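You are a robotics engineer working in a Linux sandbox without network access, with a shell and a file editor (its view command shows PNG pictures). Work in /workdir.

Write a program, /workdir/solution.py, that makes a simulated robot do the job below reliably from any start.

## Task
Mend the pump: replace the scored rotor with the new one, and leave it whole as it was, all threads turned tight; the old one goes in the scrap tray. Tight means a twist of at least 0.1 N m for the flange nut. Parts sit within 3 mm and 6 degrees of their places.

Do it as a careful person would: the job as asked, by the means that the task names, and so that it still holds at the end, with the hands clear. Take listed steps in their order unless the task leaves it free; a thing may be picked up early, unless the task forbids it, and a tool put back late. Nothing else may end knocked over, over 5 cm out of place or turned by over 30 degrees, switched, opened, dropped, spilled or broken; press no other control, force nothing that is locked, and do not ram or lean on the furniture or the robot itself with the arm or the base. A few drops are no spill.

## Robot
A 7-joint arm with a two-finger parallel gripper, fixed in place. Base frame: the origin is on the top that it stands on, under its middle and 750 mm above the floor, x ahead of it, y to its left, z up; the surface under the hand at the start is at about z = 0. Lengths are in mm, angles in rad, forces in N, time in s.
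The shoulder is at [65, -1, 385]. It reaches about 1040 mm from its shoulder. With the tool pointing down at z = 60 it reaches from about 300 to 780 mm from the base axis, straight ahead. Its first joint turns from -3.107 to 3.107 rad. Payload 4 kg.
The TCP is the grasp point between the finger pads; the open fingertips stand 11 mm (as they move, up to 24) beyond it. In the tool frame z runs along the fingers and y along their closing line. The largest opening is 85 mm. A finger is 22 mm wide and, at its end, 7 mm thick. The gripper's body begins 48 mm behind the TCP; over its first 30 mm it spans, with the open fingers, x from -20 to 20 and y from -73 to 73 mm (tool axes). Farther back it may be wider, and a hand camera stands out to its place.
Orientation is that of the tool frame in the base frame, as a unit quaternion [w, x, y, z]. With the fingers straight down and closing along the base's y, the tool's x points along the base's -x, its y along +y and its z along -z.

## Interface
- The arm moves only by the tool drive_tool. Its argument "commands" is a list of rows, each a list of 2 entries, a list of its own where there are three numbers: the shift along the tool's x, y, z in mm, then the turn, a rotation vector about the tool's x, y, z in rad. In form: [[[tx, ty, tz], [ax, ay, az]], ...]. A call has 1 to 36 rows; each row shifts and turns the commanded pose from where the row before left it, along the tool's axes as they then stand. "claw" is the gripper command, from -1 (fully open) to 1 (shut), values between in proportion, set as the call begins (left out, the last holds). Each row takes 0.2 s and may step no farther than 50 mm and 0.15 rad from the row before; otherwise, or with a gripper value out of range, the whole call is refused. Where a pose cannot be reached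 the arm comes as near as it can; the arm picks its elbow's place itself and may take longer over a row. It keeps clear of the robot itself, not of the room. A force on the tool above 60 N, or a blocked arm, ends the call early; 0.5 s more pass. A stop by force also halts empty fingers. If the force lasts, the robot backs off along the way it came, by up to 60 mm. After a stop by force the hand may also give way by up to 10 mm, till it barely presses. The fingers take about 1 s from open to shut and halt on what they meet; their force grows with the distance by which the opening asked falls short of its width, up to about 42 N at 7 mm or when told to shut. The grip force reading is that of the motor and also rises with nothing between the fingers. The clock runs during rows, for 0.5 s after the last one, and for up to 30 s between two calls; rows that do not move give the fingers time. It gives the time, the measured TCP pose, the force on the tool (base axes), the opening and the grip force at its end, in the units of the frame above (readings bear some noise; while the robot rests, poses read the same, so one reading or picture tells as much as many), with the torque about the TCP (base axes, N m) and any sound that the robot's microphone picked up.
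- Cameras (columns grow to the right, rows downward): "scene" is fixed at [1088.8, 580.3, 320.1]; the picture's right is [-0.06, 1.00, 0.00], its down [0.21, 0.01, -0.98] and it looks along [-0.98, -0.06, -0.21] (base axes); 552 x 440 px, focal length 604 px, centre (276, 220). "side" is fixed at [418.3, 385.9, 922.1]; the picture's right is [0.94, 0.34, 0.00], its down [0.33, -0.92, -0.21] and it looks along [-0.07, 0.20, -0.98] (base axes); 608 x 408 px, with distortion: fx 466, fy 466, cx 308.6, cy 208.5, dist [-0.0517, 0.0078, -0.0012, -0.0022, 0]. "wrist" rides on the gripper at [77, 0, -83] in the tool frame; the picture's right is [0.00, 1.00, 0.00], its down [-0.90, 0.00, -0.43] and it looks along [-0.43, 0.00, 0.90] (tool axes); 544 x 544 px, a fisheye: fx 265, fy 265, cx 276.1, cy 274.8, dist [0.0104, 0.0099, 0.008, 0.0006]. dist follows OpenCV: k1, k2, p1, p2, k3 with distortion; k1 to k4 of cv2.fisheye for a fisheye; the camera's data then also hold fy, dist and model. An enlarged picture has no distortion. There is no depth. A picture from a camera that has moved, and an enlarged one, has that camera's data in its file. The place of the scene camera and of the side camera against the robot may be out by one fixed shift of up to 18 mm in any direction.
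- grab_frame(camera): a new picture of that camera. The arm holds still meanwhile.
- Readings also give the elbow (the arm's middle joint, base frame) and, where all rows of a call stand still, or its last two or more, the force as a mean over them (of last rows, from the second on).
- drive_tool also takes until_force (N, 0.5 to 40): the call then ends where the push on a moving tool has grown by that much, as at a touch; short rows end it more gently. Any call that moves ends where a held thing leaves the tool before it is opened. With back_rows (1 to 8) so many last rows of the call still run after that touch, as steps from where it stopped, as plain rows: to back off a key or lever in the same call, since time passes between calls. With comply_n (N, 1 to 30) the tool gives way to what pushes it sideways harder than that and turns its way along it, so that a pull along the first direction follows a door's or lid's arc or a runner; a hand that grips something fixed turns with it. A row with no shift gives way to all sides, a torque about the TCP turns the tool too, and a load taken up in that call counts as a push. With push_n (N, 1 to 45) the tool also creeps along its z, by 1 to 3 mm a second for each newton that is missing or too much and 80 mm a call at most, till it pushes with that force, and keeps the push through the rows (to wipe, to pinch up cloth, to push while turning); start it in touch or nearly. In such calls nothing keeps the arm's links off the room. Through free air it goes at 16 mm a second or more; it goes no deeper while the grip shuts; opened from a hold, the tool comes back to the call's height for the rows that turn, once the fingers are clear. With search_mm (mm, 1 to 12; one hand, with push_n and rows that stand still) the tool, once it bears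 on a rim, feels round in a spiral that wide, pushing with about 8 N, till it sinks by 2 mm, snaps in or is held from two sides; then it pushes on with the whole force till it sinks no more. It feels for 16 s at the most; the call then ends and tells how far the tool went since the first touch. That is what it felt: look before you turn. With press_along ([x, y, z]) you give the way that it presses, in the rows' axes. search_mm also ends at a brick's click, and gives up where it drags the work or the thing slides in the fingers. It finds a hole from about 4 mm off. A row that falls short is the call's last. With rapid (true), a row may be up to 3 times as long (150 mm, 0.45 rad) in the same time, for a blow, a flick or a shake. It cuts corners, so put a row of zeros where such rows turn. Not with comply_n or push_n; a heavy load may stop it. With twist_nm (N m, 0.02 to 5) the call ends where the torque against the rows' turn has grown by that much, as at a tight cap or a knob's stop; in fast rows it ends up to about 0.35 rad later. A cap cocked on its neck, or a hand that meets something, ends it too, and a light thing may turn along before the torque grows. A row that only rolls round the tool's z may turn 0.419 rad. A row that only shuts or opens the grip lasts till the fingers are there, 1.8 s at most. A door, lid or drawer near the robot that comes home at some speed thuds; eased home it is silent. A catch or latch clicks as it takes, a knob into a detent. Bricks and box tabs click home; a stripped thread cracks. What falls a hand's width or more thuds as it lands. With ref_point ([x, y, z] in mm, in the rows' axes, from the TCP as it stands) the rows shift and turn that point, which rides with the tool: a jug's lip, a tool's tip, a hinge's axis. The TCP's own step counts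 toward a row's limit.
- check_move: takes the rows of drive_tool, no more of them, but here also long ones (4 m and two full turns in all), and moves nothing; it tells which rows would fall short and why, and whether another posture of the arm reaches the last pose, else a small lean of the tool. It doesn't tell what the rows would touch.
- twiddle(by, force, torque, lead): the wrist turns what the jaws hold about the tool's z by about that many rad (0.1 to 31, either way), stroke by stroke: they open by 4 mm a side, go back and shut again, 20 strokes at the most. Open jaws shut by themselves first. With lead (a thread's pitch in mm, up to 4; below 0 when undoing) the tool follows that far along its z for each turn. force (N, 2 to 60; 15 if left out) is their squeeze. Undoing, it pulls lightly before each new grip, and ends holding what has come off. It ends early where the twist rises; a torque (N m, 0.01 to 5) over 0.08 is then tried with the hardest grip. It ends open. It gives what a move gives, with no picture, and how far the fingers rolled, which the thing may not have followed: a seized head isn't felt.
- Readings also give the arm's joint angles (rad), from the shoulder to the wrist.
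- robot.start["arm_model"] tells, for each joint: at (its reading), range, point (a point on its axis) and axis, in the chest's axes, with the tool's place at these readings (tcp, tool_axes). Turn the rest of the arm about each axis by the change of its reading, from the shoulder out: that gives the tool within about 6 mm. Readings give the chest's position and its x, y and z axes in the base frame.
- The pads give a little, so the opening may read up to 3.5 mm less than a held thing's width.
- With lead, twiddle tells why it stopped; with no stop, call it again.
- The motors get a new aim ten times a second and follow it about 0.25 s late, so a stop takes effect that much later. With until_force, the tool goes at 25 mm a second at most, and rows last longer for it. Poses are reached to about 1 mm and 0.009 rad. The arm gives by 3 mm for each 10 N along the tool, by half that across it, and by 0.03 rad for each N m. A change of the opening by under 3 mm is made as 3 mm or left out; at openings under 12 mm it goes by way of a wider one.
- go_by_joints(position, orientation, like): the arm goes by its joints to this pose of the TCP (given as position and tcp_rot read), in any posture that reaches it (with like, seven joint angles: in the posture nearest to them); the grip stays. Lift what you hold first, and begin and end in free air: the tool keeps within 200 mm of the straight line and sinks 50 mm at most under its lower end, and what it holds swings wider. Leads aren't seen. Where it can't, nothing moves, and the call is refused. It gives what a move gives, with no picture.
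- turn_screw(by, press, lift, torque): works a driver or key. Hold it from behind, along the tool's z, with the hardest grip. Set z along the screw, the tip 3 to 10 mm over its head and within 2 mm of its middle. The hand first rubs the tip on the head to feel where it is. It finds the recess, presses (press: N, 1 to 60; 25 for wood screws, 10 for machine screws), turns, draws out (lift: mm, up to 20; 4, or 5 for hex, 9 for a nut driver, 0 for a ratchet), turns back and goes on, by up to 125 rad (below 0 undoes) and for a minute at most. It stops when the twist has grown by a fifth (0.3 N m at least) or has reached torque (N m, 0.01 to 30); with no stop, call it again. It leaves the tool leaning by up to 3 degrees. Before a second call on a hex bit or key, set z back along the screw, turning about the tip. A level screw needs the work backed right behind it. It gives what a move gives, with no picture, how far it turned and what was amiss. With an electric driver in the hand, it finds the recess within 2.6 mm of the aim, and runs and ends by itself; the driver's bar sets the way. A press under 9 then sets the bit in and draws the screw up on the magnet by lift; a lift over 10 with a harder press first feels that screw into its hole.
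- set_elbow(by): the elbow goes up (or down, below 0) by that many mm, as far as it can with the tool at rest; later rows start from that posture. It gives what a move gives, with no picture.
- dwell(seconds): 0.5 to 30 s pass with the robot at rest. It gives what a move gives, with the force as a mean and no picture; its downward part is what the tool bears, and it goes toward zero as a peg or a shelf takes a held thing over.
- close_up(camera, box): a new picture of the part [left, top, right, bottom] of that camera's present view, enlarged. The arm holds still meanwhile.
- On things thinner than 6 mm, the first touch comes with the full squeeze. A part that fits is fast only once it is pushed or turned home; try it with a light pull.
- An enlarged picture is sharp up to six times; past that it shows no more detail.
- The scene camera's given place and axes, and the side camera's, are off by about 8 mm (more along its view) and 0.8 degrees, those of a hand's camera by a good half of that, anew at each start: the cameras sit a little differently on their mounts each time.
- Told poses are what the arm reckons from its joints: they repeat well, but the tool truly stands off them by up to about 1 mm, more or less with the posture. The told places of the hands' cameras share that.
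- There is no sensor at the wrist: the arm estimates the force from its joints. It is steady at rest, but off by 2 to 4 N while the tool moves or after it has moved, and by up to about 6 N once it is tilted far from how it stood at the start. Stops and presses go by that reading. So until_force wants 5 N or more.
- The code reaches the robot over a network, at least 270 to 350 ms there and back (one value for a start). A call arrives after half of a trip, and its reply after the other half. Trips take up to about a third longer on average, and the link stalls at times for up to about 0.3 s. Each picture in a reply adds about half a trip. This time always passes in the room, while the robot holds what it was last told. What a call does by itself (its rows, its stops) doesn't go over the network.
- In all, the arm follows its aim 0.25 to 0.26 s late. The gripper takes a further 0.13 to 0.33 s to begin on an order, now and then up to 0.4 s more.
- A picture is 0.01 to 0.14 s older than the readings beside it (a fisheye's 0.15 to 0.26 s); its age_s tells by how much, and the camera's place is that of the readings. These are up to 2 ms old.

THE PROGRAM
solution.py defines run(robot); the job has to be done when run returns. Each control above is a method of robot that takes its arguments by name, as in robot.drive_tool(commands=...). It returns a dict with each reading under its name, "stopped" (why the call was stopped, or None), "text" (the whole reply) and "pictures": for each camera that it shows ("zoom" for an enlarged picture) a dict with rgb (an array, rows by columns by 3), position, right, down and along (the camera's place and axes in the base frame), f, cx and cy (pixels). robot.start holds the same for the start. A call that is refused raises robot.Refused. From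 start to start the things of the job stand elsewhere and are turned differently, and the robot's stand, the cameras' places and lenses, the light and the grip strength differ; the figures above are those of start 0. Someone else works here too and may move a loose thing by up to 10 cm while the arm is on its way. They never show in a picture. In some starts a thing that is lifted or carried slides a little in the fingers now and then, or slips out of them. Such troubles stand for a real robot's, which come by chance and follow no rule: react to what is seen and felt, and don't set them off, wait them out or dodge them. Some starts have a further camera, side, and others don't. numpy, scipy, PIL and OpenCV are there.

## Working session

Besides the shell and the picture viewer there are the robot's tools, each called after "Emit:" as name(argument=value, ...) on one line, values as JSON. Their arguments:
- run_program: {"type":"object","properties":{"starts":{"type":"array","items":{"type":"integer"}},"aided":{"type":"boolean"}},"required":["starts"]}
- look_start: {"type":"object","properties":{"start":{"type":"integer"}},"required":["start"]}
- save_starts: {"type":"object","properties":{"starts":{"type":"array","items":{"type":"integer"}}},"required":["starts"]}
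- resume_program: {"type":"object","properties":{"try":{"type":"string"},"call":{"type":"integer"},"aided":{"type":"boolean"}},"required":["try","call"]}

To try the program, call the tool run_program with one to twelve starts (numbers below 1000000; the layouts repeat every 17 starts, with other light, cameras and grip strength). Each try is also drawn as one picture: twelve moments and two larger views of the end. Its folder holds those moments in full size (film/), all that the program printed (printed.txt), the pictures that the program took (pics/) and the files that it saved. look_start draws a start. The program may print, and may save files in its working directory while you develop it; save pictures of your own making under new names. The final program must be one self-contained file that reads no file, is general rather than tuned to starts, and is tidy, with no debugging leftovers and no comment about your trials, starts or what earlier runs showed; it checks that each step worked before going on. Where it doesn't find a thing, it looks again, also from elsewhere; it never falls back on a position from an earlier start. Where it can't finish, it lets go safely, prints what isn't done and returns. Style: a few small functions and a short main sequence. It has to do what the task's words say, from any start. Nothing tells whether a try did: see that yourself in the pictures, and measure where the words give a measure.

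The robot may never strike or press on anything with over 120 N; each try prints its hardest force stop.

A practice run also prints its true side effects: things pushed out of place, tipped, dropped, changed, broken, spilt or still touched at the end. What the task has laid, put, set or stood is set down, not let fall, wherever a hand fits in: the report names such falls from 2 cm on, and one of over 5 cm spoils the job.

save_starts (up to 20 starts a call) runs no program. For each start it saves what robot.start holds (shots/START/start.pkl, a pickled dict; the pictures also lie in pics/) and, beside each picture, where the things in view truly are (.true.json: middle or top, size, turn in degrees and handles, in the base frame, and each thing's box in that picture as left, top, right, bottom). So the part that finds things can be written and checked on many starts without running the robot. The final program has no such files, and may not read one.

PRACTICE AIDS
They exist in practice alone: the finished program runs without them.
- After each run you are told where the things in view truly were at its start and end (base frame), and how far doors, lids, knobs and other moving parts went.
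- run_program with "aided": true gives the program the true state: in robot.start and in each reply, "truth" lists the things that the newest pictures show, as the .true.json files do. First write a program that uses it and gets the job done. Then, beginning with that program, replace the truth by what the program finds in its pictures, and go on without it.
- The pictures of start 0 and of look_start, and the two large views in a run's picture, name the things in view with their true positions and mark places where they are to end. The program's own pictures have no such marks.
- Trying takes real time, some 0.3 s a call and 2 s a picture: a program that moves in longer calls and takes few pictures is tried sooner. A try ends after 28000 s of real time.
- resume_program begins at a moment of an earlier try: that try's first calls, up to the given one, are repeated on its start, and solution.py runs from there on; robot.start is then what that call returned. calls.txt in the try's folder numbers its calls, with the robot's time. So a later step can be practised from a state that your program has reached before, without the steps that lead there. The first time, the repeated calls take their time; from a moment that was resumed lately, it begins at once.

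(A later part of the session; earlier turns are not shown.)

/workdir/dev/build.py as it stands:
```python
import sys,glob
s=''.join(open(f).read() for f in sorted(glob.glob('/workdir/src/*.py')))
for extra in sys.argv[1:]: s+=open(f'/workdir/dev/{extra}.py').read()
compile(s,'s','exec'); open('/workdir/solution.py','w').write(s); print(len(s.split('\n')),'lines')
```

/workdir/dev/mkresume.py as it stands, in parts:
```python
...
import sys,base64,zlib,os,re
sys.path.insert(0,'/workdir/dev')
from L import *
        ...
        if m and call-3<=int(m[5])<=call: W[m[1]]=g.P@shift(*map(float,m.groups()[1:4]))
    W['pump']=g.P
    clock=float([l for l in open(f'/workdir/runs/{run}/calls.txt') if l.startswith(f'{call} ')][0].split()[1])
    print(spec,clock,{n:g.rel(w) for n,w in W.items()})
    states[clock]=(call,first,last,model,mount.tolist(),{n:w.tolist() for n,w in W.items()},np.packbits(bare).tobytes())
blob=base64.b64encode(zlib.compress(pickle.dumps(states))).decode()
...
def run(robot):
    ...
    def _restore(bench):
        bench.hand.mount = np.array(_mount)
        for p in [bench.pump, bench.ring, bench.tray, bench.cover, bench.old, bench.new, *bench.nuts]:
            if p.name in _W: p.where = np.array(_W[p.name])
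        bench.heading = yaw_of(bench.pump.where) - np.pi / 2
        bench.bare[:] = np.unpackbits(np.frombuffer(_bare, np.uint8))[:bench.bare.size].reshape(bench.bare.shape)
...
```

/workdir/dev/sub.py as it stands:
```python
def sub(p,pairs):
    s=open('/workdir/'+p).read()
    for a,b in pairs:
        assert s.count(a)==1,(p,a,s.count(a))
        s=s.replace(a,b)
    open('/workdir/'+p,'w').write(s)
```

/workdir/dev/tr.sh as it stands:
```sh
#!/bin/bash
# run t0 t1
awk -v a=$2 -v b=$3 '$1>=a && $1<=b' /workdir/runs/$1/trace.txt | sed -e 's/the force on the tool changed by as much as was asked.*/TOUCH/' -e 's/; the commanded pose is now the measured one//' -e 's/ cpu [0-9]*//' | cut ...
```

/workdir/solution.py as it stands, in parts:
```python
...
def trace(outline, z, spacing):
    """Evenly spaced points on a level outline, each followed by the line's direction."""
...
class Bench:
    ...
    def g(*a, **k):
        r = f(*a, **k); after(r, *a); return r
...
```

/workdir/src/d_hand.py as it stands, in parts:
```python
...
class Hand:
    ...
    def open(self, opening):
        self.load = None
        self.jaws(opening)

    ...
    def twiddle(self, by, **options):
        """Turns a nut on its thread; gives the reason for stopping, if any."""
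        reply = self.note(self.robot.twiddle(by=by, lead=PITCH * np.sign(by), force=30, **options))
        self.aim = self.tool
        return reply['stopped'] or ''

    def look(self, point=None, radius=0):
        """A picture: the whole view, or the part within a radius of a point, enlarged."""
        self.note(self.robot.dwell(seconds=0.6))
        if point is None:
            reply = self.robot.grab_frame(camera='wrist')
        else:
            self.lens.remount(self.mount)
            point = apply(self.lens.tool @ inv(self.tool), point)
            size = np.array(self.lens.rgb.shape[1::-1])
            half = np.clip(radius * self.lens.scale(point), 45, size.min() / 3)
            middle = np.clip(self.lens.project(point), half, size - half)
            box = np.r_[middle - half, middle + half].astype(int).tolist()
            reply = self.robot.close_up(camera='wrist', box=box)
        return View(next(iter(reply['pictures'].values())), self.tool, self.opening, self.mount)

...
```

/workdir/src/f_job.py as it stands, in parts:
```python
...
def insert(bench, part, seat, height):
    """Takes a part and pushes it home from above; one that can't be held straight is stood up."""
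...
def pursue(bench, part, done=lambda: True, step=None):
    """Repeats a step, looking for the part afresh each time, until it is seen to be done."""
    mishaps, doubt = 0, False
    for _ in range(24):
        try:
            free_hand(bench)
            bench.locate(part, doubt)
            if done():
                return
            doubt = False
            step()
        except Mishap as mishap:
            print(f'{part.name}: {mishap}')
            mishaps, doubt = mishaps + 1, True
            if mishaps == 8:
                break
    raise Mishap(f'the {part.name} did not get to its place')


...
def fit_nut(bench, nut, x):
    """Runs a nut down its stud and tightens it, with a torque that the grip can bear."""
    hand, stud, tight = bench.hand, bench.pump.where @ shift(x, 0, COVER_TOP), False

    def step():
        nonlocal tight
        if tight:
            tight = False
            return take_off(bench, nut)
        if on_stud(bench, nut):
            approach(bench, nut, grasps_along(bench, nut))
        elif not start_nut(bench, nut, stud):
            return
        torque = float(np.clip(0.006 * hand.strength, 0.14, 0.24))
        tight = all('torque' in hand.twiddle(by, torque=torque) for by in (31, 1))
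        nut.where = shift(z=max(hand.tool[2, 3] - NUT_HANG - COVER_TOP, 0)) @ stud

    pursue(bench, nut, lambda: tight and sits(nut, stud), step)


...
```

```bash
cd /workdir; dev/tr.sh 042_start2009 0 1600 200 | head -40; echo; dev/tr.sh 043_start2007 0 1600 170; echo;  dev/tr.sh 044_start2010 0 1600 170
```

```text
1289   see nut 1 [0, 1] n 8 [-50.5 -0.2 44.9 y44.5 t0.1] 0.90 call 435
1289   plan [-50.5 -0.2 73.2 y-105.5 t0.0] in part [-0.0 0.0 28.3 y-150.0 t0.0] call 435
1374    call 442 [-49.9 0.6 72.3 y13.5 t0.0] F [0.5, -1.4, 1.4] w 21.6 0.0 None ['fingers rolled: 6.772']
1386   see nut 1 [3, 4] n 8 [-50.4 -0.2 45.2 y41.8 t0.3] 0.93 call 450
1386   plan [-50.4 -0.2 73.5 y-108.2 t0.0] in part [-0.0 -0.0 28.3 y-150.0 t0.0] call 450
1470    call 457 [-50.0 -0.3 73.0 y48.9 t0.5] F [0.9, 0.7, 1.6] w 20.8 0.0 the twist at the wrist rose to the torque asked for ['fingers rolled: 5.62']
1485    call 458 [-50.2 0.5 73.2 y28.7 t0.4] F [1.2, 1.1, 0.2] w 23.6 0.1 None ['fingers rolled: 0.995']
1498   see nut 1 [6, 7] n 8 [-50.4 -0.1 44.8 y40.3 t0.2] 0.92 call 466
1498   plan [-50.4 -0.1 73.1 y-109.7 t0.0] in part [0.0 0.0 28.3 y-150.0 t0.0] call 466
1522    call 473 [-49.9 0.2 72.7 y-113.1 t0.1] F [1.2, -0.5, 0.9] w 20.8 0.0 the twist at the wrist rose to the torque asked for ['fingers rolled: 0.035']
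1529    call 474 [-49.6 0.6 73.0 y-170.4 t0.1] F [1.3, 0.2, 0.4] w 21.6 0.1 None ['fingers rolled: 0.995']
1542   see nut 1 [9, 10] n 8 [-50.3 0.3 44.4 y-20.0 t0.2] 0.90 call 482
1542   plan [-50.3 0.3 72.7 y-50.0 t0.0] in part [0.0 0.0 28.3 y-30.0 t0.0] call 482
1565    call 489 [-49.9 0.8 72.5 y-54.7 t0.3] F [0.3, -1.1, 0.7] w 20.8 0.1 the twist at the wrist rose to the torque asked for ['fingers rolled: 0.035']
1572    call 490 [-49.7 0.7 72.4 y-111.9 t0.2] F [1.1, -0.4, 2.1] w 21.6 0.1 None ['fingers rolled: 0.995']
1583   see nut 1 [12, 13] n 8 [-50.3 -0.1 45.0 y39.5 t0.1] 0.91 call 498
1583   plan [-50.3 -0.1 73.3 y-110.5 t0.0] in part [-0.0 0.0 28.3 y-150.0 t0.0] call 498

925   see new rotor [0, 1] n 6 [52.0 -190.4 -0.7 y20.6 t0.1] 0.73 call 335
931   see outer ring [2] n 7 [-2.9 0.2 35.0 y-0.0 t0.0] 0.81 call 338
939   see new rotor [3, 4] n 6 [51.9 -190.7 0.1 y80.7 t0.1] 0.80 call 344
939   plan [51.9 -190.7 57.1 y-69.3 t0.0] in part [-0.0 -0.0 57.0 y-150.0 t0.0] call 344
952   shut 13.9 31.7 [0.9, 1.3, -0.1] [51.8 -190.7 57.1 y-69.2 t0.2]
952  hold new rotor [0.1 0.2 -57.0 y149.9 t0.2] w 13.9 31.7 call 351
954    call 352 [51.4 -190.7 100.3 y-69.2 t0.2] F [-0.8, 0.9, -1.0] w 0.0 26.0 stopped in row 5: the held thing left the tool []
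954 !! new rotor: it slipped out of the fingers
968   see new rotor [6, 7] n 77 [51.6 -190.3 3.5 y97.8 t35.4] 0.71 call 363
984   see new rotor [8, 9] n 6 [51.4 -189.7 2.5 y97.8 t35.3] 0.75 call 369
989   see outer ring [10] n 7 [-3.2 0.3 35.0 y-0.0 t0.0] 0.80 call 372
998   see new rotor [11, 12] n 77 [51.6 -190.0 3.3 y97.7 t35.3] 0.70 call 378
1013   see new rotor [13, 14] n 6 [51.6 -190.0 3.2 y152.6 t35.4] 0.76 call 384
1013   plan [47.1 -157.3 49.6 y-107.3 t35.4] in part [-0.0 0.0 57.0 y90.0 t0.0] call 384
1026   shut 13.9 31.8 [1.0, 0.9, -1.2] [47.3 -157.1 49.5 y-107.4 t35.3]
1026  hold new rotor [0.3 0.0 -57.0 y-90.0 t0.1] w 13.9 31.8 call 391
1028    call 392 [47.6 -156.6 100.4 y-107.4 t35.3] F [0.4, 1.5, -1.4] w 0.0 26.3 stopped in row 6: the held thing left the tool []
1028 !! new rotor: it slipped out of the fingers
1044   see new rotor [16, 17] n 77 [-48.0 -176.6 55.4 y15.9 t107.5] 0.15 call 403
1044   see new rotor [16, 17] n 195 [15.8 -219.0 45.8 y143.2 t69.3] 0.27 call 403
1086   see new rotor [18, 19] n 6 None 0.00 call 413
1095   see new rotor [21] n 56 [78.6 -117.4 33.1 y28.2 t104.4] 0.55 call 419
1108   see new rotor [22, 23] n 77 [82.2 -117.4 23.3 y27.7 t104.8] 0.51 call 426
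1108   see new rotor [22, 23] n 195 [82.2 -117.4 23.3 y27.7 t104.7] 0.51 call 426
1145   see new rotor [24, 25] n 6 [82.1 -117.4 23.3 y26.9 t105.2] 0.57 call 432
1149   see outer ring [26] n 7 [-3.1 0.3 35.0 y-51.5 t0.0] 0.82 call 435
1157   see new rotor [27, 28] n 77 [81.9 -117.0 22.6 y51.3 t105.1] 0.52 call 441
1157   see new rotor [27, 28] n 195 [82.0 -117.0 22.6 y51.2 t105.1] 0.51 call 441
1196   see new rotor [29, 30] n 6 [82.2 -117.2 23.5 y27.4 t105.2] 0.58 call 448
1196   plan [107.9 -85.2 34.6 y51.2 t0.0] in part [-11.0 18.5 36.7 y-59.4 t105.2] call 448
1211   shut 13.9 31.7 [-0.9, 0.8, 0.5] [107.9 -85.6 34.8 y51.1 t0.1]
1211  hold new rotor [-40.7 0.1 -11.3 y-23.8 t105.3] w 13.9 31.7 call 455
1224    call 460 [18.4 -259.4 46.8 y-6.6 t66.1] F [-0.8, 0.2, -1.0] w 13.9 31.7 stopped in row 12: TOUCH
1239   see new rotor [32, 33] n 77 [9.9 -257.8 3.0 y-7.2 t35.0] 0.68 call 469
1255   see new rotor [34, 35] n 6 [9.7 -257.9 3.2 y47.8 t35.3] 0.77 call 475
1261   see outer ring [36] n 7 [-3.3 0.1 35.0 y-51.5 t0.0] 0.83 call 478
1288   see new rotor [37, 38] n 77 [10.1 -257.7 2.5 y-7.2 t34.8] 0.70 call 488
1302   see new rotor [39, 40] n 6 [9.9 -257.9 3.0 y47.8 t35.3] 0.78 call 494
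1302   plan [37.6 -261.3 55.3 y-7.0 t0.0] in part [-3.8 6.5 58.8 y-60.1 t35.3] call 494
1316   shut 13.9 31.6 [0.7, 1.7, -0.2] [37.5 -261.9 55.8 y-7.0 t0.0]
1316  hold new rotor [-27.9 0.6 -52.8 y54.8 t35.3] w 13.9 31.6 call 501
1327    call 506 [-90.7 -279.9 58.5 y-10.3 t35.2] F [0.8, -0.6, -0.2] w 13.9 32.2 stopped in row 11: TOUCH
1341   see new rotor [42, 43] n 6 [-83.8 -281.3 0.4 y110.0 t0.1] 0.77 call 515
1347   see outer ring [44] n 7 [-2.9 0.1 35.0 y-0.0 t0.0] 0.81 call 518
1355   see new rotor [45, 46] n 6 [-83.7 -281.1 -0.2 y110.1 t0.1] 0.77 call 524
1355   plan [-83.7 -281.1 56.7 y-99.9 t0.0] in part [0.0 0.0 57.0 y150.0 t0.0] call 524
1367   shut 13.9 31.9 [1.4, 0.2, 0.1] [-83.3 -281.0 56.9 y-100.0 t0.2]
1367  hold new rotor [0.4 -0.5 -57.1 y-149.9 t0.2] w 13.9 31.9 call 531
1377   see new rotor [48] n 19 [0.3 0.7 42.8 y119.8 t1.0] 0.73 call 536
1377   grasp [-0.0 -0.3 -56.3 y-149.8 t0.8]
1386    call 538 [1.1 0.4 70.0 y-90.4 t0.7] F [1.1, 0.7, 2.1] w 13.9 31.6 stopped in row 26: TOUCH
1397   see new rotor [49, 50] n 6 [0.1 0.0 12.8 y-179.9 t0.0] 0.76 call 547
1397 DONE new rotor call 547
1397 !! The pump is mended.

927   see new rotor [0, 1] n 6 [-29.1 10.2 60.6 y8.3 t2.4] 0.10 call 318
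940   see new rotor [2, 3] n 77 [61.1 -11.8 58.7 y153.3 t102.2] 0.32 call 328
940   see new rotor [2, 3] n 115 [-11.2 1.8 42.7 y-14.0 t88.1] 0.62 call 328
971   see new rotor [4, 5] n 6 [-9.9 3.0 40.6 y-11.1 t85.5] 0.68 call 334
975   see outer ring [6] n 7 [-2.5 -0.0 35.0 y0.5 t0.0] 0.75 call 337
983   see new rotor [7, 8] n 77 [-10.0 3.0 40.1 y-10.9 t85.4] 0.55 call 343
983   see new rotor [7, 8] n 115 [-10.0 3.0 40.1 y-10.9 t85.4] 0.55 call 343
983   see new rotor [7, 8] n 195 [-10.0 3.1 40.2 y-11.1 t85.5] 0.55 call 343
1020   see new rotor [9, 10] n 6 [-9.9 3.6 39.9 y-11.5 t85.7] 0.68 call 349
1020   plan [25.9 -5.7 63.7 y-19.5 t17.2] in part [-8.1 19.5 38.6 y-67.5 t101.1] call 349
1034   shut 13.7 30.4 [1.1, 0.0, 2.4] [26.1 -5.8 64.2 y-19.6 t17.3]
1034  hold new rotor [-42.3 0.1 -13.7 y-25.0 t101.1] w 13.7 30.4 call 356
1048    call 361 [10.7 -252.1 47.7 y-5.6 t66.0] F [0.9, 0.4, 2.5] w 13.7 30.6 stopped in row 11: TOUCH
1064   see new rotor [12, 13] n 77 [6.9 -250.5 3.7 y55.6 t35.2] 0.73 call 370
1080   see new rotor [14, 15] n 6 [6.9 -250.6 3.8 y125.9 t35.2] 0.80 call 376
1086   see outer ring [16] n 7 [-2.7 0.2 35.0 y0.7 t0.0] 0.85 call 379
1095   see new rotor [17, 18] n 77 [7.1 -250.6 3.7 y126.2 t35.2] 0.74 call 385
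1112   see new rotor [19, 20] n 6 [7.0 -250.7 3.9 y-179.3 t35.2] 0.81 call 391
1112   plan [34.8 -250.4 56.3 y0.7 t0.0] in part [7.5 -0.0 58.8 y180.0 t35.2] call 391
1127   shut 14.1 31.0 [1.2, 1.5, 1.5] [34.4 -250.3 56.6 y0.6 t0.3]
1127  hold new rotor [-27.7 -0.1 -52.6 y-179.9 t35.5] w 14.1 31.0 call 398
1138    call 403 [-86.1 -258.2 60.0 y-7.4 t35.7] F [0.0, 0.4, 2.9] w 14.1 30.3 stopped in row 10: TOUCH
1152   see new rotor [22, 23] n 6 [-78.0 -260.0 0.6 y172.8 t0.3] 0.76 call 412
1158   see outer ring [24] n 7 [-2.6 -0.0 35.0 y-50.8 t0.0] 0.84 call 415
1167   see new rotor [25, 26] n 6 [-78.0 -259.8 0.2 y172.8 t0.2] 0.80 call 421
1167   plan [-78.0 -259.8 57.2 y-97.2 t0.0] in part [0.0 -0.0 57.0 y90.0 t0.0] call 421
1179   shut 14.1 30.9 [-1.4, 0.7, 0.8] [-77.6 -259.1 57.2 y-97.2 t0.2]
1179  hold new rotor [0.9 -0.3 -57.0 y-90.0 t0.2] w 14.1 30.9 call 428
1189   see new rotor [28] n 19 [0.9 0.4 42.1 y-179.2 t0.4] 0.81 call 433
1189   grasp [0.6 0.3 -56.7 y-90.0 t0.5]
1198    call 435 [-0.3 0.7 70.0 y-89.1 t0.3] F [-0.9, -1.3, 1.4] w 14.1 30.3 stopped in row 26: TOUCH
1210   see new rotor [29, 30] n 6 [0.3 0.1 13.2 y-179.0 t0.1] 0.78 call 444
1210 DONE new rotor call 444
1210 !! The pump is mended.
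```

```bash
cd /workdir; dev/tr.sh 042_start2009 1580 2200 200 | grep -v "see\|plan"; echo; dev/tr.sh 035_start2009 967 1260 200; 
```

```text
1667    call 505 [-49.7 0.6 72.7 y46.6 t0.3] F [1.9, 0.9, 1.8] w 20.8 0.1 the twist at the wrist rose to the torque asked for ['fingers rolled: 5.62']
1683    call 506 [-50.0 0.4 72.6 y26.7 t0.2] F [1.3, 0.5, 0.9] w 24.0 0.0 None ['fingers rolled: 0.995']
1719    call 521 [-50.1 1.1 71.8 y-54.2 t0.1] F [1.6, 0.7, 2.0] w 21.6 0.1 the twist at the wrist rose to the torque asked for ['fingers rolled: 0.035']
1727    call 522 [-49.6 0.8 72.1 y-111.6 t0.1] F [1.9, -0.2, 0.9] w 21.6 0.0 None ['fingers rolled: 0.995']
1821    call 537 [-49.4 0.8 73.5 y65.5 t0.3] F [0.5, 0.6, 1.7] w 21.6 0.0 None ['fingers rolled: 7.034']
1916    call 552 [-49.5 0.8 72.0 y63.9 t0.7] F [0.9, -0.2, 0.9] w 20.4 0.1 the twist at the wrist rose to the torque asked for ['fingers rolled: 5.637']
1924    call 553 [-49.7 0.3 71.8 y6.8 t0.8] F [0.7, 0.0, -0.4] w 21.6 0.0 None ['fingers rolled: 0.995']
2021    call 568 [-49.5 0.7 73.7 y65.9 t0.5] F [-0.1, -1.7, 0.1] w 21.2 0.0 None ['fingers rolled: 7.034']
2118    call 583 [-48.3 0.7 72.8 y175.5 t0.3] F [0.9, -0.4, 0.6] w 21.2 0.1 None ['fingers rolled: 13.788']
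2118 !! Stopped, as the nut 1 did not get to its place. Not done: fit nuts.

967   see cover [75, 76] n 18 [0.4 -0.3 36.4 y0.2 t0.3] 0.79 call 352
967 DONE cover call 352
976   see nut 1 [77, 78] n 8 [-80.9 -94.7 -0.9 y59.6 t0.1] 0.89 call 358
979   plan [-80.9 -94.7 27.4 y-90.4 t0.0] in part [0.0 0.0 28.3 y-150.0 t0.0] call 360
988   shut 12.8 21.6 [0.7, 0.0, 1.4] [-80.7 -94.9 27.2 y-90.3 t0.1]
988  hold nut 1 [-0.2 -0.2 -28.1 y149.9 t0.1] w 12.8 21.6 call 364
994   see nut 1 [80] n 19 [-50.1 -0.5 60.8 y60.2 t0.4] 0.89 call 368
994   grasp [0.3 -0.5 -27.4 y150.2 t0.4]
1000    call 370 [-49.7 0.0 80.1 y-90.0 t0.7] F [0.9, -0.7, 2.0] w 12.8 21.6 stopped in row 13: TOUCH
1061    call 371 [-49.2 0.6 79.5 y179.6 t0.7] F [0.7, -1.0, 1.3] w 21.2 0.0 None ['fingers rolled: 14.137']
1074   see nut 1 [81, 82] n 8 [-50.4 0.2 49.4 y29.9 t0.3] 0.92 call 379
1077   plan [-50.4 0.2 77.7 y-120.1 t0.0] in part [0.0 0.0 28.3 y-150.0 t0.0] call 381
1146    call 386 [-49.2 1.1 75.7 y179.7 t0.5] F [1.3, -0.3, 0.6] w 21.2 0.1 None ['fingers rolled: 13.614']
1158   see nut 1 [84, 85] n 8 [-50.5 0.1 46.8 y29.5 t0.4] 0.92 call 394
1161   plan [-50.5 0.1 75.1 y-0.5 t0.0] in part [0.0 0.0 28.3 y-30.0 t0.0] call 396
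1226    call 401 [-49.5 0.6 73.1 y15.6 t0.5] F [1.6, -1.7, 0.9] w 21.6 0.1 the twist at the wrist rose to the torque asked for ['fingers rolled: 10.105']
1238    call 402 [-49.9 0.5 72.8 y12.9 t0.6] F [2.2, -1.4, 1.3] w 21.6 0.3 the twist at the wrist rose to the torque asked for ['fingers rolled: 0.035']
1251   see nut 1 [87, 88] n 8 [-50.5 0.6 43.9 y44.6 t0.5] 0.91 call 410
1251 DONE nut 1 call 410
1260   see nut 2 [89, 90] n 8 [77.7 -95.3 -0.5 y59.8 t0.1] 0.90 call 416
```

```bash
cd /workdir; for r in runs/017_* runs/031_* runs/035_*; do echo "$r $(grep ' hold ' $r/trace.txt | tail -1 | awk '{print $(NF-2)}') :: $(awk '/DONE cover/{n++} n>=2' $r/trace.txt | grep 'fingers rolled' | sed -e 's/.* w \([0-9.]*\) [0-9.]* /w\1 /' -e 's/the twist at the wrist rose to the torque asked for/T/' -e "s/\['fingers rolled: //" -e "s/'\]/;/" | tr '\n' ' ' | cut -c1-200)"; done
```

```text
runs/017_start0 41.8 :: 
runs/017_start1 45.1 :: 
runs/017_start10 31.7 :: 
runs/017_start12 26.0 :: 
runs/017_start13 22.8 :: 
runs/017_start15 42.4 :: 
runs/017_start16 33.5 :: 
runs/017_start2 44.9 :: 
runs/017_start3 43.1 :: 
runs/017_start5 34.9 :: 
runs/017_start7 37.3 :: 
runs/017_start8 34.7 :: 
runs/031_start1026 20.4 :: w21.3 None 14.137; w21.6 None 13.614; w21.3 T 10.105; w21.6 T 0.035; w21.3 None 13.788; w21.3 None 17.802; w0.0 the grip shut on nothing 1.518; w0.0 the grip shut on nothing 3.368; w21.3 T 0.209; w21.
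runs/031_start1127  :: 
runs/031_start117 42.6 :: w19.9 None 13.963; w19.9 None 13.614; w19.9 T 10.402; w19.9 T 0.035; w19.9 None 13.614; w19.9 None 14.661; w19.9 T 9.652; w19.9 T 0.035; 
runs/031_start1228 ['fingers :: w21.3 None 14.137; w21.3 None 13.614; w21.3 T 11.03; w21.3 T 0.035; w21.3 None 13.788; w21.3 None 17.802; w0.0 the grip shut on nothing 5.655; w22.8 T 0.716; w0.0 the jaws are shut, and hold nothing 0
runs/031_start218 38.6 :: w19.9 None 14.137; w19.9 None 14.661; w19.9 T 8.936; w19.9 T 0.017; w19.9 None 14.137; w21.3 None 13.614; w19.9 T 10.14; w19.9 T 0.035; 
runs/031_start319 23.7 :: w21.2 None 13.963; w21.2 None 13.614; w21.2 T 9.966; w21.2 T 0.035; w21.2 None 13.614; w21.2 None 14.661; w21.2 T 9.442; w21.6 T 0.035; 
runs/031_start420 37.4 :: w21.1 None 13.963; w21.1 None 13.614; w20.1 T 10.402; w20.4 T 0.017; w20.1 None 13.614; w20.1 None 14.661; w20.1 T 9.652; w20.4 T 0.035; 
runs/031_start521 26.1 :: w21.2 None 14.137; w21.2 None 13.614; w21.2 T 10.14; w21.6 T 0.035; w21.2 None 13.963; w21.2 None 13.614; w21.2 T 9.948; w20.3 T 0.035; 
runs/031_start622 37.3 :: w21.1 None 14.137; w20.0 None 14.661; w20.0 T 8.901; w20.5 T 0.035; w21.1 None 13.963; w20.0 None 13.614; w20.0 T 9.966; w20.0 T 0.035; 
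runs/031_start723 37.1 :: w21.2 None 13.963; w20.0 None 13.614; w20.0 T 10.402; w20.4 T 0.035; w20.0 None 13.788; w21.2 None 17.802; w0.0 the grip shut on nothing 3.491; w0.0 the grip shut on nothing 2.496; w23.2 T 0.559; w20.
runs/031_start824 21.7 :: 
runs/031_start925 37.7 :: w20.0 None 13.963; w21.3 None 13.614; w21.3 T 10.402; w20.5 T 0.035; w20.0 None 13.788; w20.0 None 15.708; w0.0 the grip shut on nothing 3.491; w0.0 the grip shut on nothing 0.716; w0.0 the grip shut 
runs/035_start2000 38.7 :: w20.1 None 14.137; w20.1 None 13.614; w20.1 T 10.105; w21.2 T 0.035; w20.1 None 13.963; w20.1 None 13.614; w20.1 T 10.402; w20.1 T 0.017; 
runs/035_start2001 43.7 :: w20.0 None 13.963; w20.0 None 13.614; w20.0 T 10.402; w21.1 T 0.035; w20.0 None 13.614; w20.0 None 14.661; w20.0 T 9.652; w21.1 T 0.035; 
runs/035_start2002 22.9 :: 
runs/035_start2003 25.7 :: w21.2 None 16.232; w21.2 None 15.708; w21.2 T 5.917; w21.2 T 0.035; w21.2 None 15.533; w21.2 None 17.628; w21.2 T 4.328; w20.5 T 0.035; 
runs/035_start2004 21.0 :: 
runs/035_start2005 27.2 :: w21.2 None 13.788; w21.2 None 14.661; w21.2 T 8.762; w21.2 T 0.035; w21.2 None 13.614; w21.2 None 17.628; w21.2 T 6.51; w21.2 T 0.035; 
runs/035_start2006 20.9 :: w21.7 None 15.708; w21.7 None 17.453; w21.7 T 4.433; w21.7 None 0.995; w20.6 T 0.035; w21.7 None 0.995; w20.6 T 0.035; w21.7 None 0.995; w21.7 T 0.035; w20.6 None 0.995; w22.8 T 0.977; w0.0 the jaws a
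runs/035_start2007 31.5 :: 
runs/035_start2008 20.1 :: w21.2 None 16.406; w21.6 None 17.802; w21.6 T 3.438; w21.6 T 0.035; w21.6 None 16.057; w21.6 None 17.977; w21.6 T 3.735; w21.6 T 0.035; 
runs/035_start2009 21.5 :: w21.2 None 14.137; w21.2 None 13.614; w21.6 T 10.105; w21.6 T 0.035; 
runs/035_start2010 30.8 :: 
runs/035_start2011 34.3 :: 
```

```bash
cd /workdir; awk '/DONE cover/{n++} n>=2' runs/035_start2006/trace.txt | sed -e 's/the force on the tool changed by as much as was asked.*/TOUCH/' -e 's/ cpu [0-9]*//' | cut -c1-190; echo;  awk '/DONE nut 1/{n++} n>=2' runs/031_start1026/trace.txt | sed -e 's/the force on the tool changed by as much as was asked.*/TOUCH/' -e 's/ cpu [0-9]*//' | cut -c1-190
```

```text
1560 DONE cover call 577
1569   see nut 1 [136, 137] n 8 [-77.8 -93.4 -1.1 y120.2 t0.5] 0.84 call 583
1571   plan [-77.8 -93.4 27.2 y-89.8 t0.0] in part [-0.0 0.0 28.3 y150.0 t0.0] call 585
1579   shut 12.9 20.8 [3.8, 2.6, -1.3] [-77.5 -93.3 26.9 y-89.7 t0.1]
1579  hold nut 1 [0.1 -0.3 -28.0 y-150.1 t0.1] w 12.9 20.8 call 589
1583  DROP nut 1 [-57.9 -26.4 60.1 y120.2 t0.1] call 591
1584 !! nut 1: dropped on purpose
1595   see nut 1 [139, 140] n 74 None 0.00 call 600
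1595   see nut 1 [139, 140] n 235 None 0.00 call 600
1632   see nut 1 [141, 142] n 8 None 0.00 call 606
1639   see nut 1 [144] n 54 [-14.1 55.3 4.4 y-84.5 t107.5] 0.26 call 612
1643   see nut 1 [145] n 24 [80.1 -91.7 1.5 y1.2 t1.3] 0.69 call 614
1646   see nut 1 [146] n 54 [-387.9 -66.1 48.5 y5.0 t104.4] 0.35 call 616
1649   see nut 1 [147] n 54 [-386.3 -65.1 50.8 y-13.4 t104.9] 0.35 call 618
1653   see nut 1 [148] n 54 [-430.2 -52.6 8.0 y-112.2 t100.1] 0.29 call 620
1657   see nut 1 [149] n 54 [-482.5 126.6 44.0 y-118.4 t103.5] 0.40 call 622
1665   see nut 1 [151] n 54 [-47.8 -161.2 8.0 y27.1 t1.7] 0.67 call 627
1676   see nut 1 [152, 153] n 8 [-48.7 -162.4 5.0 y27.6 t7.5] 0.51 call 634
1684   see nut 1 [154, 155] n 74 [-48.2 -159.6 -0.6 y-32.4 t1.7] 0.71 call 640
1708   see nut 1 [156, 157] n 8 [-48.3 -159.4 -1.2 y28.0 t0.7] 0.83 call 646
1710   plan [-48.3 -159.4 27.1 y-62.0 t0.0] in part [0.0 -0.0 28.3 y-90.0 t0.0] call 648
1720   shut 12.9 21.0 [1.3, 1.1, -1.5] [-48.2 -159.0 27.3 y-62.2 t0.2]
1720  hold nut 1 [0.3 -0.1 -28.5 y90.2 t0.2] w 12.9 21.0 call 653
1729   see nut 1 [159] n 19 [-50.3 -0.5 60.5 y-0.0 t0.1] 0.87 call 658
1729   grasp [0.5 -0.4 -27.6 y90.1 t0.2]
1735    call 660 [-49.3 0.6 80.4 y-90.1 t0.3] F [2.6, 1.2, -1.5] w 12.9 20.9 stopped in row 14: TOUCH
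1798    call 661 [-49.3 0.3 76.9 y89.6 t0.6] F [3.8, 0.4, 0.0] w 21.7 0.0 None ['fingers rolled: 15.708']
1813   see nut 1 [160, 161] n 8 [-49.9 0.8 48.3 y-0.3 t0.4] 0.86 call 669
1815   plan [-49.9 0.8 76.6 y-30.3 t0.0] in part [0.0 0.0 28.3 y-30.0 t0.0] call 671
1890    call 676 [-49.5 -0.3 72.4 y49.8 t0.6] F [2.5, 0.7, -2.4] w 21.7 0.0 None ['fingers rolled: 17.453']
1906   see nut 1 [163, 164] n 8 [-50.1 0.5 44.7 y19.7 t0.5] 0.85 call 684
1908   plan [-50.1 0.5 73.0 y169.7 t0.0] in part [-0.0 0.0 28.3 y150.0 t0.0] call 686
1916    call 688 [-50.2 0.1 135.1 y65.0 t0.1] F [4.3, 0.4, -1.3] w 25.9 0.0 None ['out of reach, approached as far as the arm can: row 21 (row 21: joint 7 at its end (1 is at the shoulder); 
1917    call 689 [-50.0 -0.0 135.5 y65.0 t0.2] F [4.1, 0.3, -1.4] w 25.9 0.1 None ['out of reach, approached as far as the arm can: row 1 (row 1: joint 7 at its end (1 is at the shoulder); s
1917 !! nut 1: the arm fell short
1929   see nut 1 [166, 167] n 74 [-50.2 0.1 45.5 y-40.4 t0.2] 0.75 call 696
1952   see nut 1 [168, 169] n 8 [-50.1 0.4 45.4 y19.4 t0.2] 0.87 call 702
1955   plan [-50.1 0.4 73.7 y-70.6 t0.0] in part [0.0 -0.0 28.3 y-90.0 t0.0] call 704
1992    call 709 [-49.6 0.1 73.3 y-104.4 t0.3] F [2.0, -0.7, 0.6] w 21.7 0.0 the twist at the wrist rose to the torque asked for ['fingers rolled: 4.433']
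2007    call 710 [-49.5 -0.2 72.7 y-161.4 t0.1] F [0.7, -0.1, -1.4] w 21.7 0.0 None ['fingers rolled: 0.995']
2019   see nut 1 [171, 172] n 8 [-50.1 0.3 44.8 y45.7 t0.2] 0.88 call 718
2021   plan [-50.1 0.3 73.1 y15.7 t0.0] in part [0.0 -0.0 28.3 y-30.0 t0.0] call 720
2044    call 725 [-50.4 -0.1 73.1 y11.1 t0.1] F [0.1, 0.6, -2.6] w 20.6 0.1 the twist at the wrist rose to the torque asked for ['fingers rolled: 0.035']
2051    call 726 [-49.9 0.3 73.1 y-46.3 t0.3] F [2.3, -0.1, -0.3] w 21.7 0.0 None ['fingers rolled: 0.995']
2062   see nut 1 [174, 175] n 8 [-50.0 0.6 43.9 y44.8 t0.1] 0.88 call 734
2064   plan [-50.0 0.6 72.2 y-45.2 t0.0] in part [-0.0 -0.0 28.3 y-90.0 t0.0] call 736
2085    call 741 [-50.5 1.5 72.0 y-49.1 t0.2] F [1.6, 1.4, 2.3] w 20.6 0.1 the twist at the wrist rose to the torque asked for ['fingers rolled: 0.035']
2092    call 742 [-49.1 1.2 71.8 y-106.3 t0.3] F [2.8, 1.4, -0.7] w 21.7 0.0 None ['fingers rolled: 0.995']
2103   see nut 1 [177, 178] n 8 [-50.0 0.2 44.5 y44.1 t0.1] 0.88 call 750
2105   plan [-50.0 0.2 72.8 y134.1 t0.0] in part [-0.0 0.0 28.3 y90.0 t0.0] call 752
2112    call 754 [-50.7 0.2 134.4 y64.8 t0.2] F [3.7, -0.5, -0.8] w 26.2 0.0 None ['out of reach, approached as far as the arm can: row 20 (row 20: joint 7 at its end (1 is at the shoulder);
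2114    call 755 [-50.6 -0.6 134.4 y64.9 t0.1] F [1.3, -0.3, -1.7] w 26.2 0.1 None ['out of reach, approached as far as the arm can: row 1 (row 1: joint 7 at its end (1 is at the shoulder); 
2114 !! nut 1: the arm fell short
2126   see nut 1 [180, 181] n 74 [-50.0 0.8 43.9 y44.1 t0.4] 0.72 call 762
2150   see nut 1 [182, 183] n 8 [-50.0 0.4 44.3 y44.2 t0.1] 0.88 call 768
2152   plan [-52.5 2.9 74.8 y-45.2 t17.2] in part [-0.0 3.5 30.5 y-89.4 t17.2] call 770
2174    call 775 [-52.6 3.1 74.2 y-48.8 t17.3] F [2.6, -2.1, -0.2] w 21.7 0.1 the twist at the wrist rose to the torque asked for ['fingers rolled: 0.035']
2180    call 776 [-53.8 3.5 74.7 y-104.8 t17.1] F [3.0, 0.1, -1.7] w 20.6 0.1 None ['fingers rolled: 0.995']
2191   see nut 1 [185, 186] n 8 [-49.8 0.5 44.4 y43.6 t0.2] 0.87 call 784
2193   plan [-53.4 0.5 74.9 y-0.2 t17.2] in part [-2.6 2.4 30.5 y-43.7 t17.2] call 786
2220    call 791 [-58.0 -0.8 80.2 y-8.2 t16.7] F [2.2, -0.3, 0.2] w 22.8 0.1 the twist at the wrist rose to the torque asked for ['fingers rolled: 0.977']
2223    call 792 [-58.0 -0.8 80.2 y-8.2 t16.7] F [2.8, -1.1, 0.0] w 0.0 16.3 the jaws are shut, and hold nothing ['fingers rolled: 0.0']
2235   see nut 1 [188, 189] n 8 [-49.8 -0.6 46.8 y-16.8 t0.1] 0.73 call 800
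2237   plan [-52.3 -3.1 77.3 y44.8 t17.2] in part [-1.7 -3.1 30.5 y61.7 t17.2] call 802
2252    call 807 [-53.2 -3.8 81.4 y45.0 t17.2] F [3.7, 0.9, -1.7] w 0.0 16.8 the grip shut on nothing ['fingers rolled: 0.0']
2266   see nut 1 [191, 192] n 8 [-50.7 -6.1 51.8 y44.6 t2.8] 0.55 call 815
2273   see nut 1 [193, 194] n 74 [-50.0 0.6 44.2 y-17.5 t0.3] 0.73 call 821
2297   see nut 1 [195, 196] n 8 [-50.0 0.1 44.9 y42.6 t0.3] 0.87 call 827
2299   plan [-50.0 -3.4 75.4 y89.8 t17.2] in part [-2.4 -2.6 30.5 y47.2 t17.2] call 829
2307    call 831 [-50.0 -12.1 135.6 y65.5 t14.9] F [2.5, 0.2, -0.5] w 25.9 0.1 None ['out of reach, approached as far as the arm can: row 23 (row 23: joint 7 at its end (1 is at the shoulder
2308    call 832 [-50.1 -11.9 135.9 y65.4 t14.8] F [2.4, 0.2, -0.5] w 25.9 0.0 None ['out of reach, approached as far as the arm can: row 1 (row 1: joint 7 at its end (1 is at the shoulder);
2308 !! nut 1: the arm fell short
2321   see nut 1 [198, 199] n 74 [-50.0 0.3 44.6 y43.1 t0.5] 0.76 call 839
2344   see nut 1 [200, 201] n 8 [-50.0 0.3 44.5 y43.2 t0.2] 0.90 call 845
2347   plan [-47.5 -2.2 75.0 y134.8 t17.2] in part [0.1 -3.5 30.5 y91.6 t17.2] call 847
2354    call 849 [-43.5 -6.6 135.5 y64.9 t12.0] F [2.2, 0.1, -1.8] w 26.2 0.1 None ['out of reach, approached as far as the arm can: row 22 (row 22: joint 7 at its end (1 is at the shoulder)
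2356    call 850 [-43.5 -6.5 135.9 y64.9 t12.0] F [2.0, 0.2, -1.6] w 26.2 0.1 None ['out of reach, approached as far as the arm can: row 1 (row 1: joint 7 at its end (1 is at the shoulder); 
2356 !! nut 1: the arm fell short
2368   see nut 1 [203, 204] n 74 [-50.0 0.4 44.6 y-17.3 t0.3] 0.76 call 857
2391   see nut 1 [205, 206] n 8 [-50.0 0.3 44.6 y42.9 t0.2] 0.87 call 863
2393   plan [-46.5 0.3 75.1 y179.8 t17.2] in part [2.6 -2.4 30.5 y136.9 t17.2] call 865
2401    call 867 [-41.8 0.6 136.6 y64.8 t9.7] F [2.0, -0.2, -2.0] w 25.5 0.1 None ['out of reach, approached as far as the arm can: row 22 (row 22: joint 7 at its end (1 is at the shoulder);
2403    call 869 [-41.7 0.5 136.7 y64.8 t9.7] F [2.0, -0.1, -2.1] w 25.5 0.1 None ['out of reach, approached as far as the arm can: row 1 (row 1: joint 7 at its end (1 is at the shoulder); s
2403 !! nut 1: the arm fell short
2417   see nut 1 [208, 209] n 74 [-49.9 1.0 43.6 y43.2 t0.2] 0.75 call 877
2442   see nut 1 [210, 211] n 8 [-50.0 0.4 44.6 y43.2 t0.2] 0.90 call 883
2444   plan [-47.5 2.9 75.1 y-135.2 t17.2] in part [3.5 0.1 30.5 y-178.3 t17.2] call 885
2468    call 890 [-45.8 2.7 75.2 y-110.8 t17.0] F [2.7, -0.7, -1.2] w 23.4 0.1 the twist at the wrist rose to the torque asked for ['fingers rolled: 0.559']
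2480    call 891 [-45.9 2.7 75.0 y-111.7 t16.7] F [2.3, -0.5, -2.3] w 21.7 0.1 the twist at the wrist rose to the torque asked for ['fingers rolled: 0.035']
2491   see nut 1 [213, 214] n 8 [-50.1 0.8 43.9 y42.4 t0.4] 0.85 call 899
2491 DONE nut 1 call 899
2499   see nut 2 [215, 216] n 8 [80.5 -91.1 -2.1 y-0.4 t0.7] 0.80 call 905
2501   plan [80.5 -91.1 26.2 y-90.4 t0.0] in part [0.0 -0.0 28.3 y-90.0 t0.0] call 907
2509   shut 13.3 20.9 [1.5, -0.3, 1.7] [80.5 -91.3 25.8 y-90.5 t0.0]
2509  hold nut 2 [-0.3 0.0 -27.9 y90.1 t0.0] w 13.3 20.9 call 911
2516   see nut 2 [218] n 19 [49.5 -1.5 62.1 y0.6 t0.1] 0.87 call 915
2516   grasp [0.3 -0.5 -26.1 y90.6 t0.1]
2522    call 917 [50.6 0.3 78.9 y-90.5 t0.1] F [4.1, 1.2, -0.9] w 12.9 21.1 stopped in row 15: TOUCH
2585    call 918 [50.7 -0.1 75.5 y68.9 t0.6] F [0.1, 1.9, 0.0] w 21.7 0.0 None ['fingers rolled: 16.057']
2600   see nut 2 [219, 220] n 8 [50.1 0.2 48.5 y38.8 t0.0] 0.90 call 926
2603   plan [50.1 0.2 76.8 y-111.2 t0.0] in part [0.0 0.0 28.3 y-150.0 t0.0] call 928
2675    call 933 [50.6 -0.6 74.0 y49.1 t0.7] F [3.0, -1.3, -1.3] w 21.7 0.0 None ['fingers rolled: 16.057']
2690   see nut 2 [222, 223] n 8 [50.1 0.1 45.5 y19.1 t0.5] 0.84 call 941
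2692   plan [50.1 0.1 73.8 y-70.9 t0.0] in part [0.0 0.0 28.3 y-90.0 t0.0] call 943
2730    call 948 [51.0 -0.1 71.8 y-162.6 t0.3] F [1.9, 0.7, 0.3] w 21.7 0.1 the twist at the wrist rose to the torque asked for ['fingers rolled: 5.323']
2742    call 949 [51.0 -0.1 71.5 y-165.2 t0.1] F [2.5, 1.4, -2.3] w 21.7 0.0 the twist at the wrist rose to the torque asked for ['fingers rolled: 0.035']
2754   see nut 2 [225, 226] n 8 [49.9 0.2 44.6 y-14.0 t0.2] 0.86 call 957
2754 DONE nut 2 call 957
2754 !! The pump is mended.

1220 DONE nut 1 call 404
1229   see nut 2 [90, 91] n 8 [78.1 -95.7 0.2 y59.7 t0.3] 0.87 call 410
1231   plan [78.1 -95.7 28.5 y-90.3 t0.0] in part [0.0 0.0 28.3 y-150.0 t0.0] call 412
1239   shut 12.7 20.4 [0.2, 0.4, 0.2] [78.4 -95.1 28.4 y-90.3 t0.0]
1239  hold nut 2 [0.5 -0.4 -28.2 y150.0 t0.0] w 12.7 20.4 call 416
1245   see nut 2 [93] n 19 [50.1 1.1 60.0 y60.0 t0.8] 0.91 call 420
1245   grasp [0.2 -0.6 -28.6 y150.3 t0.8]
1251    call 422 [50.1 0.3 81.2 y-90.3 t0.6] F [0.2, -0.8, 0.6] w 12.7 20.0 stopped in row 13: TOUCH
1311    call 423 [50.0 0.1 78.8 y-160.3 t0.7] F [-0.8, -1.2, -1.2] w 21.3 0.0 None ['fingers rolled: 13.788']
1323   see nut 2 [94, 95] n 8 [49.9 0.0 49.7 y50.0 t0.4] 0.91 call 431
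1325   plan [49.9 0.0 78.0 y140.0 t0.0] in part [0.0 0.0 28.3 y90.0 t0.0] call 433
1404    call 438 [50.8 0.7 75.5 y-159.8 t0.6] F [-0.7, 0.7, -2.0] w 21.3 0.0 None ['fingers rolled: 17.802']
1416   see nut 2 [97, 98] n 8 [49.8 0.1 46.1 y50.2 t0.4] 0.89 call 446
1418   plan [47.3 2.6 76.5 y-44.9 t17.2] in part [0.3 3.5 30.5 y-95.1 t17.2] call 448
1447    call 453 [40.4 7.3 79.4 y-96.4 t17.0] F [-2.3, -1.5, -0.8] w 0.0 16.2 the grip shut on nothing ['fingers rolled: 1.518']
1458   see nut 2 [100, 101] n 8 [49.8 0.4 45.3 y-13.0 t0.3] 0.89 call 461
1460   plan [46.2 0.4 75.7 y0.1 t17.2] in part [-3.4 -0.8 30.5 y13.1 t17.2] call 463
1500    call 468 [41.8 -0.3 79.4 y-33.3 t17.0] F [-0.6, -1.3, 0.8] w 0.0 15.9 the grip shut on nothing ['fingers rolled: 3.368']
1512   see nut 2 [103, 104] n 8 [49.9 -0.7 46.9 y5.7 t0.0] 0.69 call 476
1515   plan [49.9 -0.7 75.2 y-144.3 t0.0] in part [0.0 -0.0 28.3 y-150.0 t0.0] call 478
1545    call 483 [49.4 -0.0 74.8 y17.4 t0.7] F [-0.6, -1.1, -1.6] w 21.3 0.1 the twist at the wrist rose to the torque asked for ['fingers rolled: 0.209']
1557    call 484 [49.1 -0.0 74.6 y14.4 t0.7] F [-1.4, -0.6, -2.4] w 21.6 0.1 the twist at the wrist rose to the torque asked for ['fingers rolled: 0.035']
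1570   see nut 2 [106, 107] n 8 [49.8 0.4 44.7 y46.1 t0.3] 0.92 call 492
1570 DONE nut 2 call 492
1570 !! The pump is mended.
```

```bash
cd /workdir; cat > /tmp/ed5.py <<'EOF'
import sys; sys.path.insert(0,'/workdir/dev')
from sub import sub
sub('src/d_hand.py',[('''    def look(self, point=None, radius=0):''','''    def tighten(self):
        """Turns a nut on; tells whether it now bears, without turning, a torque that suits the grip."""
        torque = float(np.clip(0.006 * self.strength, 0.14, 0.24))
        for by in (31, 1):
            if 'torque' not in self.twiddle(by, torque=torque):
                break
            if self.reading['fingers rolled'] < 0.15:
                return True
        return False

    def look(self, point=None, radius=0):''')])
sub('src/f_job.py',[('''        torque = float(np.clip(0.006 * hand.strength, 0.14, 0.24))
        tight = all('torque' in hand.twiddle(by, torque=torque) for by in (31, 1))
''','''        tight = hand.tighten()
'''),('''"""Runs a nut down its stud and tightens it, with a torque that the grip can bear."""''','''"""Runs a nut down its stud and tightens it; one that jams short of the cover comes off again."""''')])
sub('dev/mkresume.py',[("    W['pump']=g.P\n","    W['pump']=g.P\n    W['strength']=np.array([float(l.split()[-3]) for l in open(f'/workdir/runs/{run}/trace.txt') if ' hold ' in l][0])\n"),
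 ("for n,w in W.items()})\n    states","for n,w in W.items() if n!='strength'})\n    states"),
 ("        bench.hand.mount = np.array(_mount)\n","        bench.hand.mount = np.array(_mount); bench.hand.strength = _W['strength']\n")])
EOF
python3 /tmp/ed5.py; python3 dev/mkresume.py 035_start2009:425:fit_nuts: 035_start2008:497:fit_nuts: 035_start2006:592:fit_nuts: | cut -c1-100;  sed -i 's/for _ in range(24):/for _ in range(10):/' solution.py
```

```text
035_start2009:425:fit_nuts: 1277.0 {'cover': '[0.4 -0.3 36.4 y0.2 t0.3]', 'scored rotor': '[185.0 14
035_start2008:497:fit_nuts: 1282.2 {'cover': '[0.2 -0.3 36.0 y0.2 t0.2]', 'scored rotor': '[177.1 13Traceback (most recent call last):
  File "/workdir/dev/mkresume.py", line 24, in <module>
    W['strength']=np.array([float(l.split()[-3]) for l in open(f'/workdir/runs/{run}/trace.txt') if ' hold ' in l][0])
                            ~~~~~^^^^^^^^^^^^^^^
ValueError: could not convert string to float: "['fingers"
```

```bash
cd /workdir; sed -i "s/if ' hold ' in l\]/if re.match(r'\\\\d+  hold ',l)]/" dev/mkresume.py; python3 dev/mkresume.py 035_start2009:425:fit_nuts: 035_start2008:497:fit_nuts: 035_start2006:592:fit_nuts: | cut -c1-100;  sed -i 's/for _ in range(24):/for _ in range(10):/' solution.py; grep -c "def tighten" solution.py
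```

```text
1287 lines
035_start2009:425:fit_nuts: 1277.0 {'cover': '[0.4 -0.3 36.4 y0.2 t0.3]', 'scored rotor': '[185.0 14
035_start2008:497:fit_nuts: 1282.2 {'cover': '[0.2 -0.3 36.0 y0.2 t0.2]', 'scored rotor': '[177.1 13
035_start2006:592:fit_nuts: 1584.3 {'cover': '[0.7 0.2 36.1 y-0.4 t0.1]', 'scored rotor': '[189.3 16
1
```

Emit:
resume_program(try="035_start2009", call=425)

```text
start 2009: the program ran to its end; ended at 1728 s after 130 calls; force stops 0; side effects: none; picture: runs/046_start2009/film.png
truly, at the start (base frame, mm): new rotor middle [102.0, 463.0, 33.0], turned -82.0 degrees; pump cover middle [290.0, 502.0, 49.0], turned 45.0 degrees; flange nut middle [255.0, 467.0, 51.0], turned 45.0 degrees; flange nut middle [325.0, 537.0, 51.0], turned 45.0 degrees; scored rotor middle [290.0, 502.0, 46.0], turned 45.0 degrees; pump scrap top [417.0, 658.0, 4.0], turned 45.0 degrees; scrap tray middle [417.0, 658.0, 16.0], turned 45.0 degrees; leaflet middle [57.0, 627.0, 133.0], turned 44.0 degrees
truly, at the end (base frame, mm): new rotor middle [290.0, 502.0, 46.0], turned -75.0 degrees; pump cover middle [290.0, 502.0, 49.0], turned 45.0 degrees; flange nut middle [255.0, 467.0, 51.0], turned 90.0 degrees; flange nut middle [325.0, 537.0, 51.0], turned 32.0 degrees; scored rotor middle [411.0, 644.0, 37.0], turned 62.0 degrees; pump scrap top [417.0, 658.0, 4.0], turned 45.0 degrees; scrap tray middle [417.0, 658.0, 16.0], turned 45.0 degrees; leaflet middle [57.0, 627.0, 133.0], turned 44.0 degrees; bolt middle [587.0, 827.0, 9.0], turned 45.0 degrees
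1401 nut 2: it is off the axis of the fingers
1724 The pump is mended.
cpu 50
```

Emit:
resume_program(try="035_start2008", call=497)

```text
start 2008: the program ran to its end; ended at 1963 s after 156 calls; force stops 0; side effects: none; picture: runs/047_start2008/film.png
truly, at the start (base frame, mm): new rotor middle [272.0, 414.0, 33.0], turned -110.0 degrees; pump cover middle [325.0, 537.0, 49.0], turned 45.0 degrees; flange nut middle [290.0, 502.0, 51.0], turned 45.0 degrees; flange nut middle [361.0, 573.0, 51.0], turned 45.0 degrees; scored rotor middle [325.0, 537.0, 46.0], turned 45.0 degrees; pump scrap top [452.0, 693.0, 4.0], turned 45.0 degrees; leaflet middle [137.0, 753.0, 133.0], turned 48.0 degrees; scrap tray middle [452.0, 693.0, 16.0], turned 45.0 degrees; red flat connector middle [-3.0, 258.0, 8.0], turned -45.0 degrees; blue flat connector middle [32.0, 223.0, 8.0], turned -45.0 degrees; yellow flat connector middle [67.0, 188.0, 8.0], turned -45.0 degrees
truly, at the end (base frame, mm): new rotor middle [325.0, 538.0, 46.0], turned -135.0 degrees; pump cover middle [325.0, 538.0, 49.0], turned 45.0 degrees; flange nut middle [290.0, 502.0, 51.0], turned -90.0 degrees; flange nut middle [361.0, 573.0, 51.0], turned -148.0 degrees; scored rotor middle [451.0, 688.0, 34.0], turned -8.0 degrees; pump scrap top [453.0, 693.0, 4.0], turned 45.0 degrees; scrap tray middle [453.0, 693.0, 16.0], turned 45.0 degrees; leaflet middle [137.0, 753.0, 133.0], turned 48.0 degrees; bolt middle [622.0, 863.0, 9.0], turned 45.0 degrees
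1960 The pump is mended.
cpu 53
```

Emit:
resume_program(try="035_start2006", call=592)

```text
start 2006: the program ran to its end; ended at 2288 s after 179 calls; force stops 0; side effects: none; picture: runs/048_start2006/film.png
truly, at the start (base frame, mm): new rotor middle [153.0, 451.0, 33.0], turned 165.0 degrees; pump cover middle [325.0, 537.0, 49.0], turned 45.0 degrees; flange nut middle [290.0, 502.0, 51.0], turned 45.0 degrees; flange nut middle [361.0, 573.0, 51.0], turned 45.0 degrees; scored rotor middle [325.0, 537.0, 46.0], turned 45.0 degrees; pump scrap top [452.0, 693.0, 4.0], turned 45.0 degrees
truly, at the end (base frame, mm): new rotor middle [325.0, 537.0, 46.0], turned 165.0 degrees; pump cover middle [326.0, 538.0, 49.0], turned 45.0 degrees; flange nut middle [290.0, 502.0, 51.0], turned 31.0 degrees; flange nut middle [361.0, 573.0, 51.0], turned -89.0 degrees; scored rotor middle [446.0, 683.0, 37.0], turned 45.0 degrees; pump scrap top [452.0, 693.0, 4.0], turned 45.0 degrees; scrap tray middle [452.0, 693.0, 16.0], turned 45.0 degrees; leaflet middle [138.0, 764.0, 133.0], turned 44.0 degrees; bolt middle [622.0, 863.0, 9.0], turned 45.0 degrees
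2285 The pump is mended.
cpu 259
```

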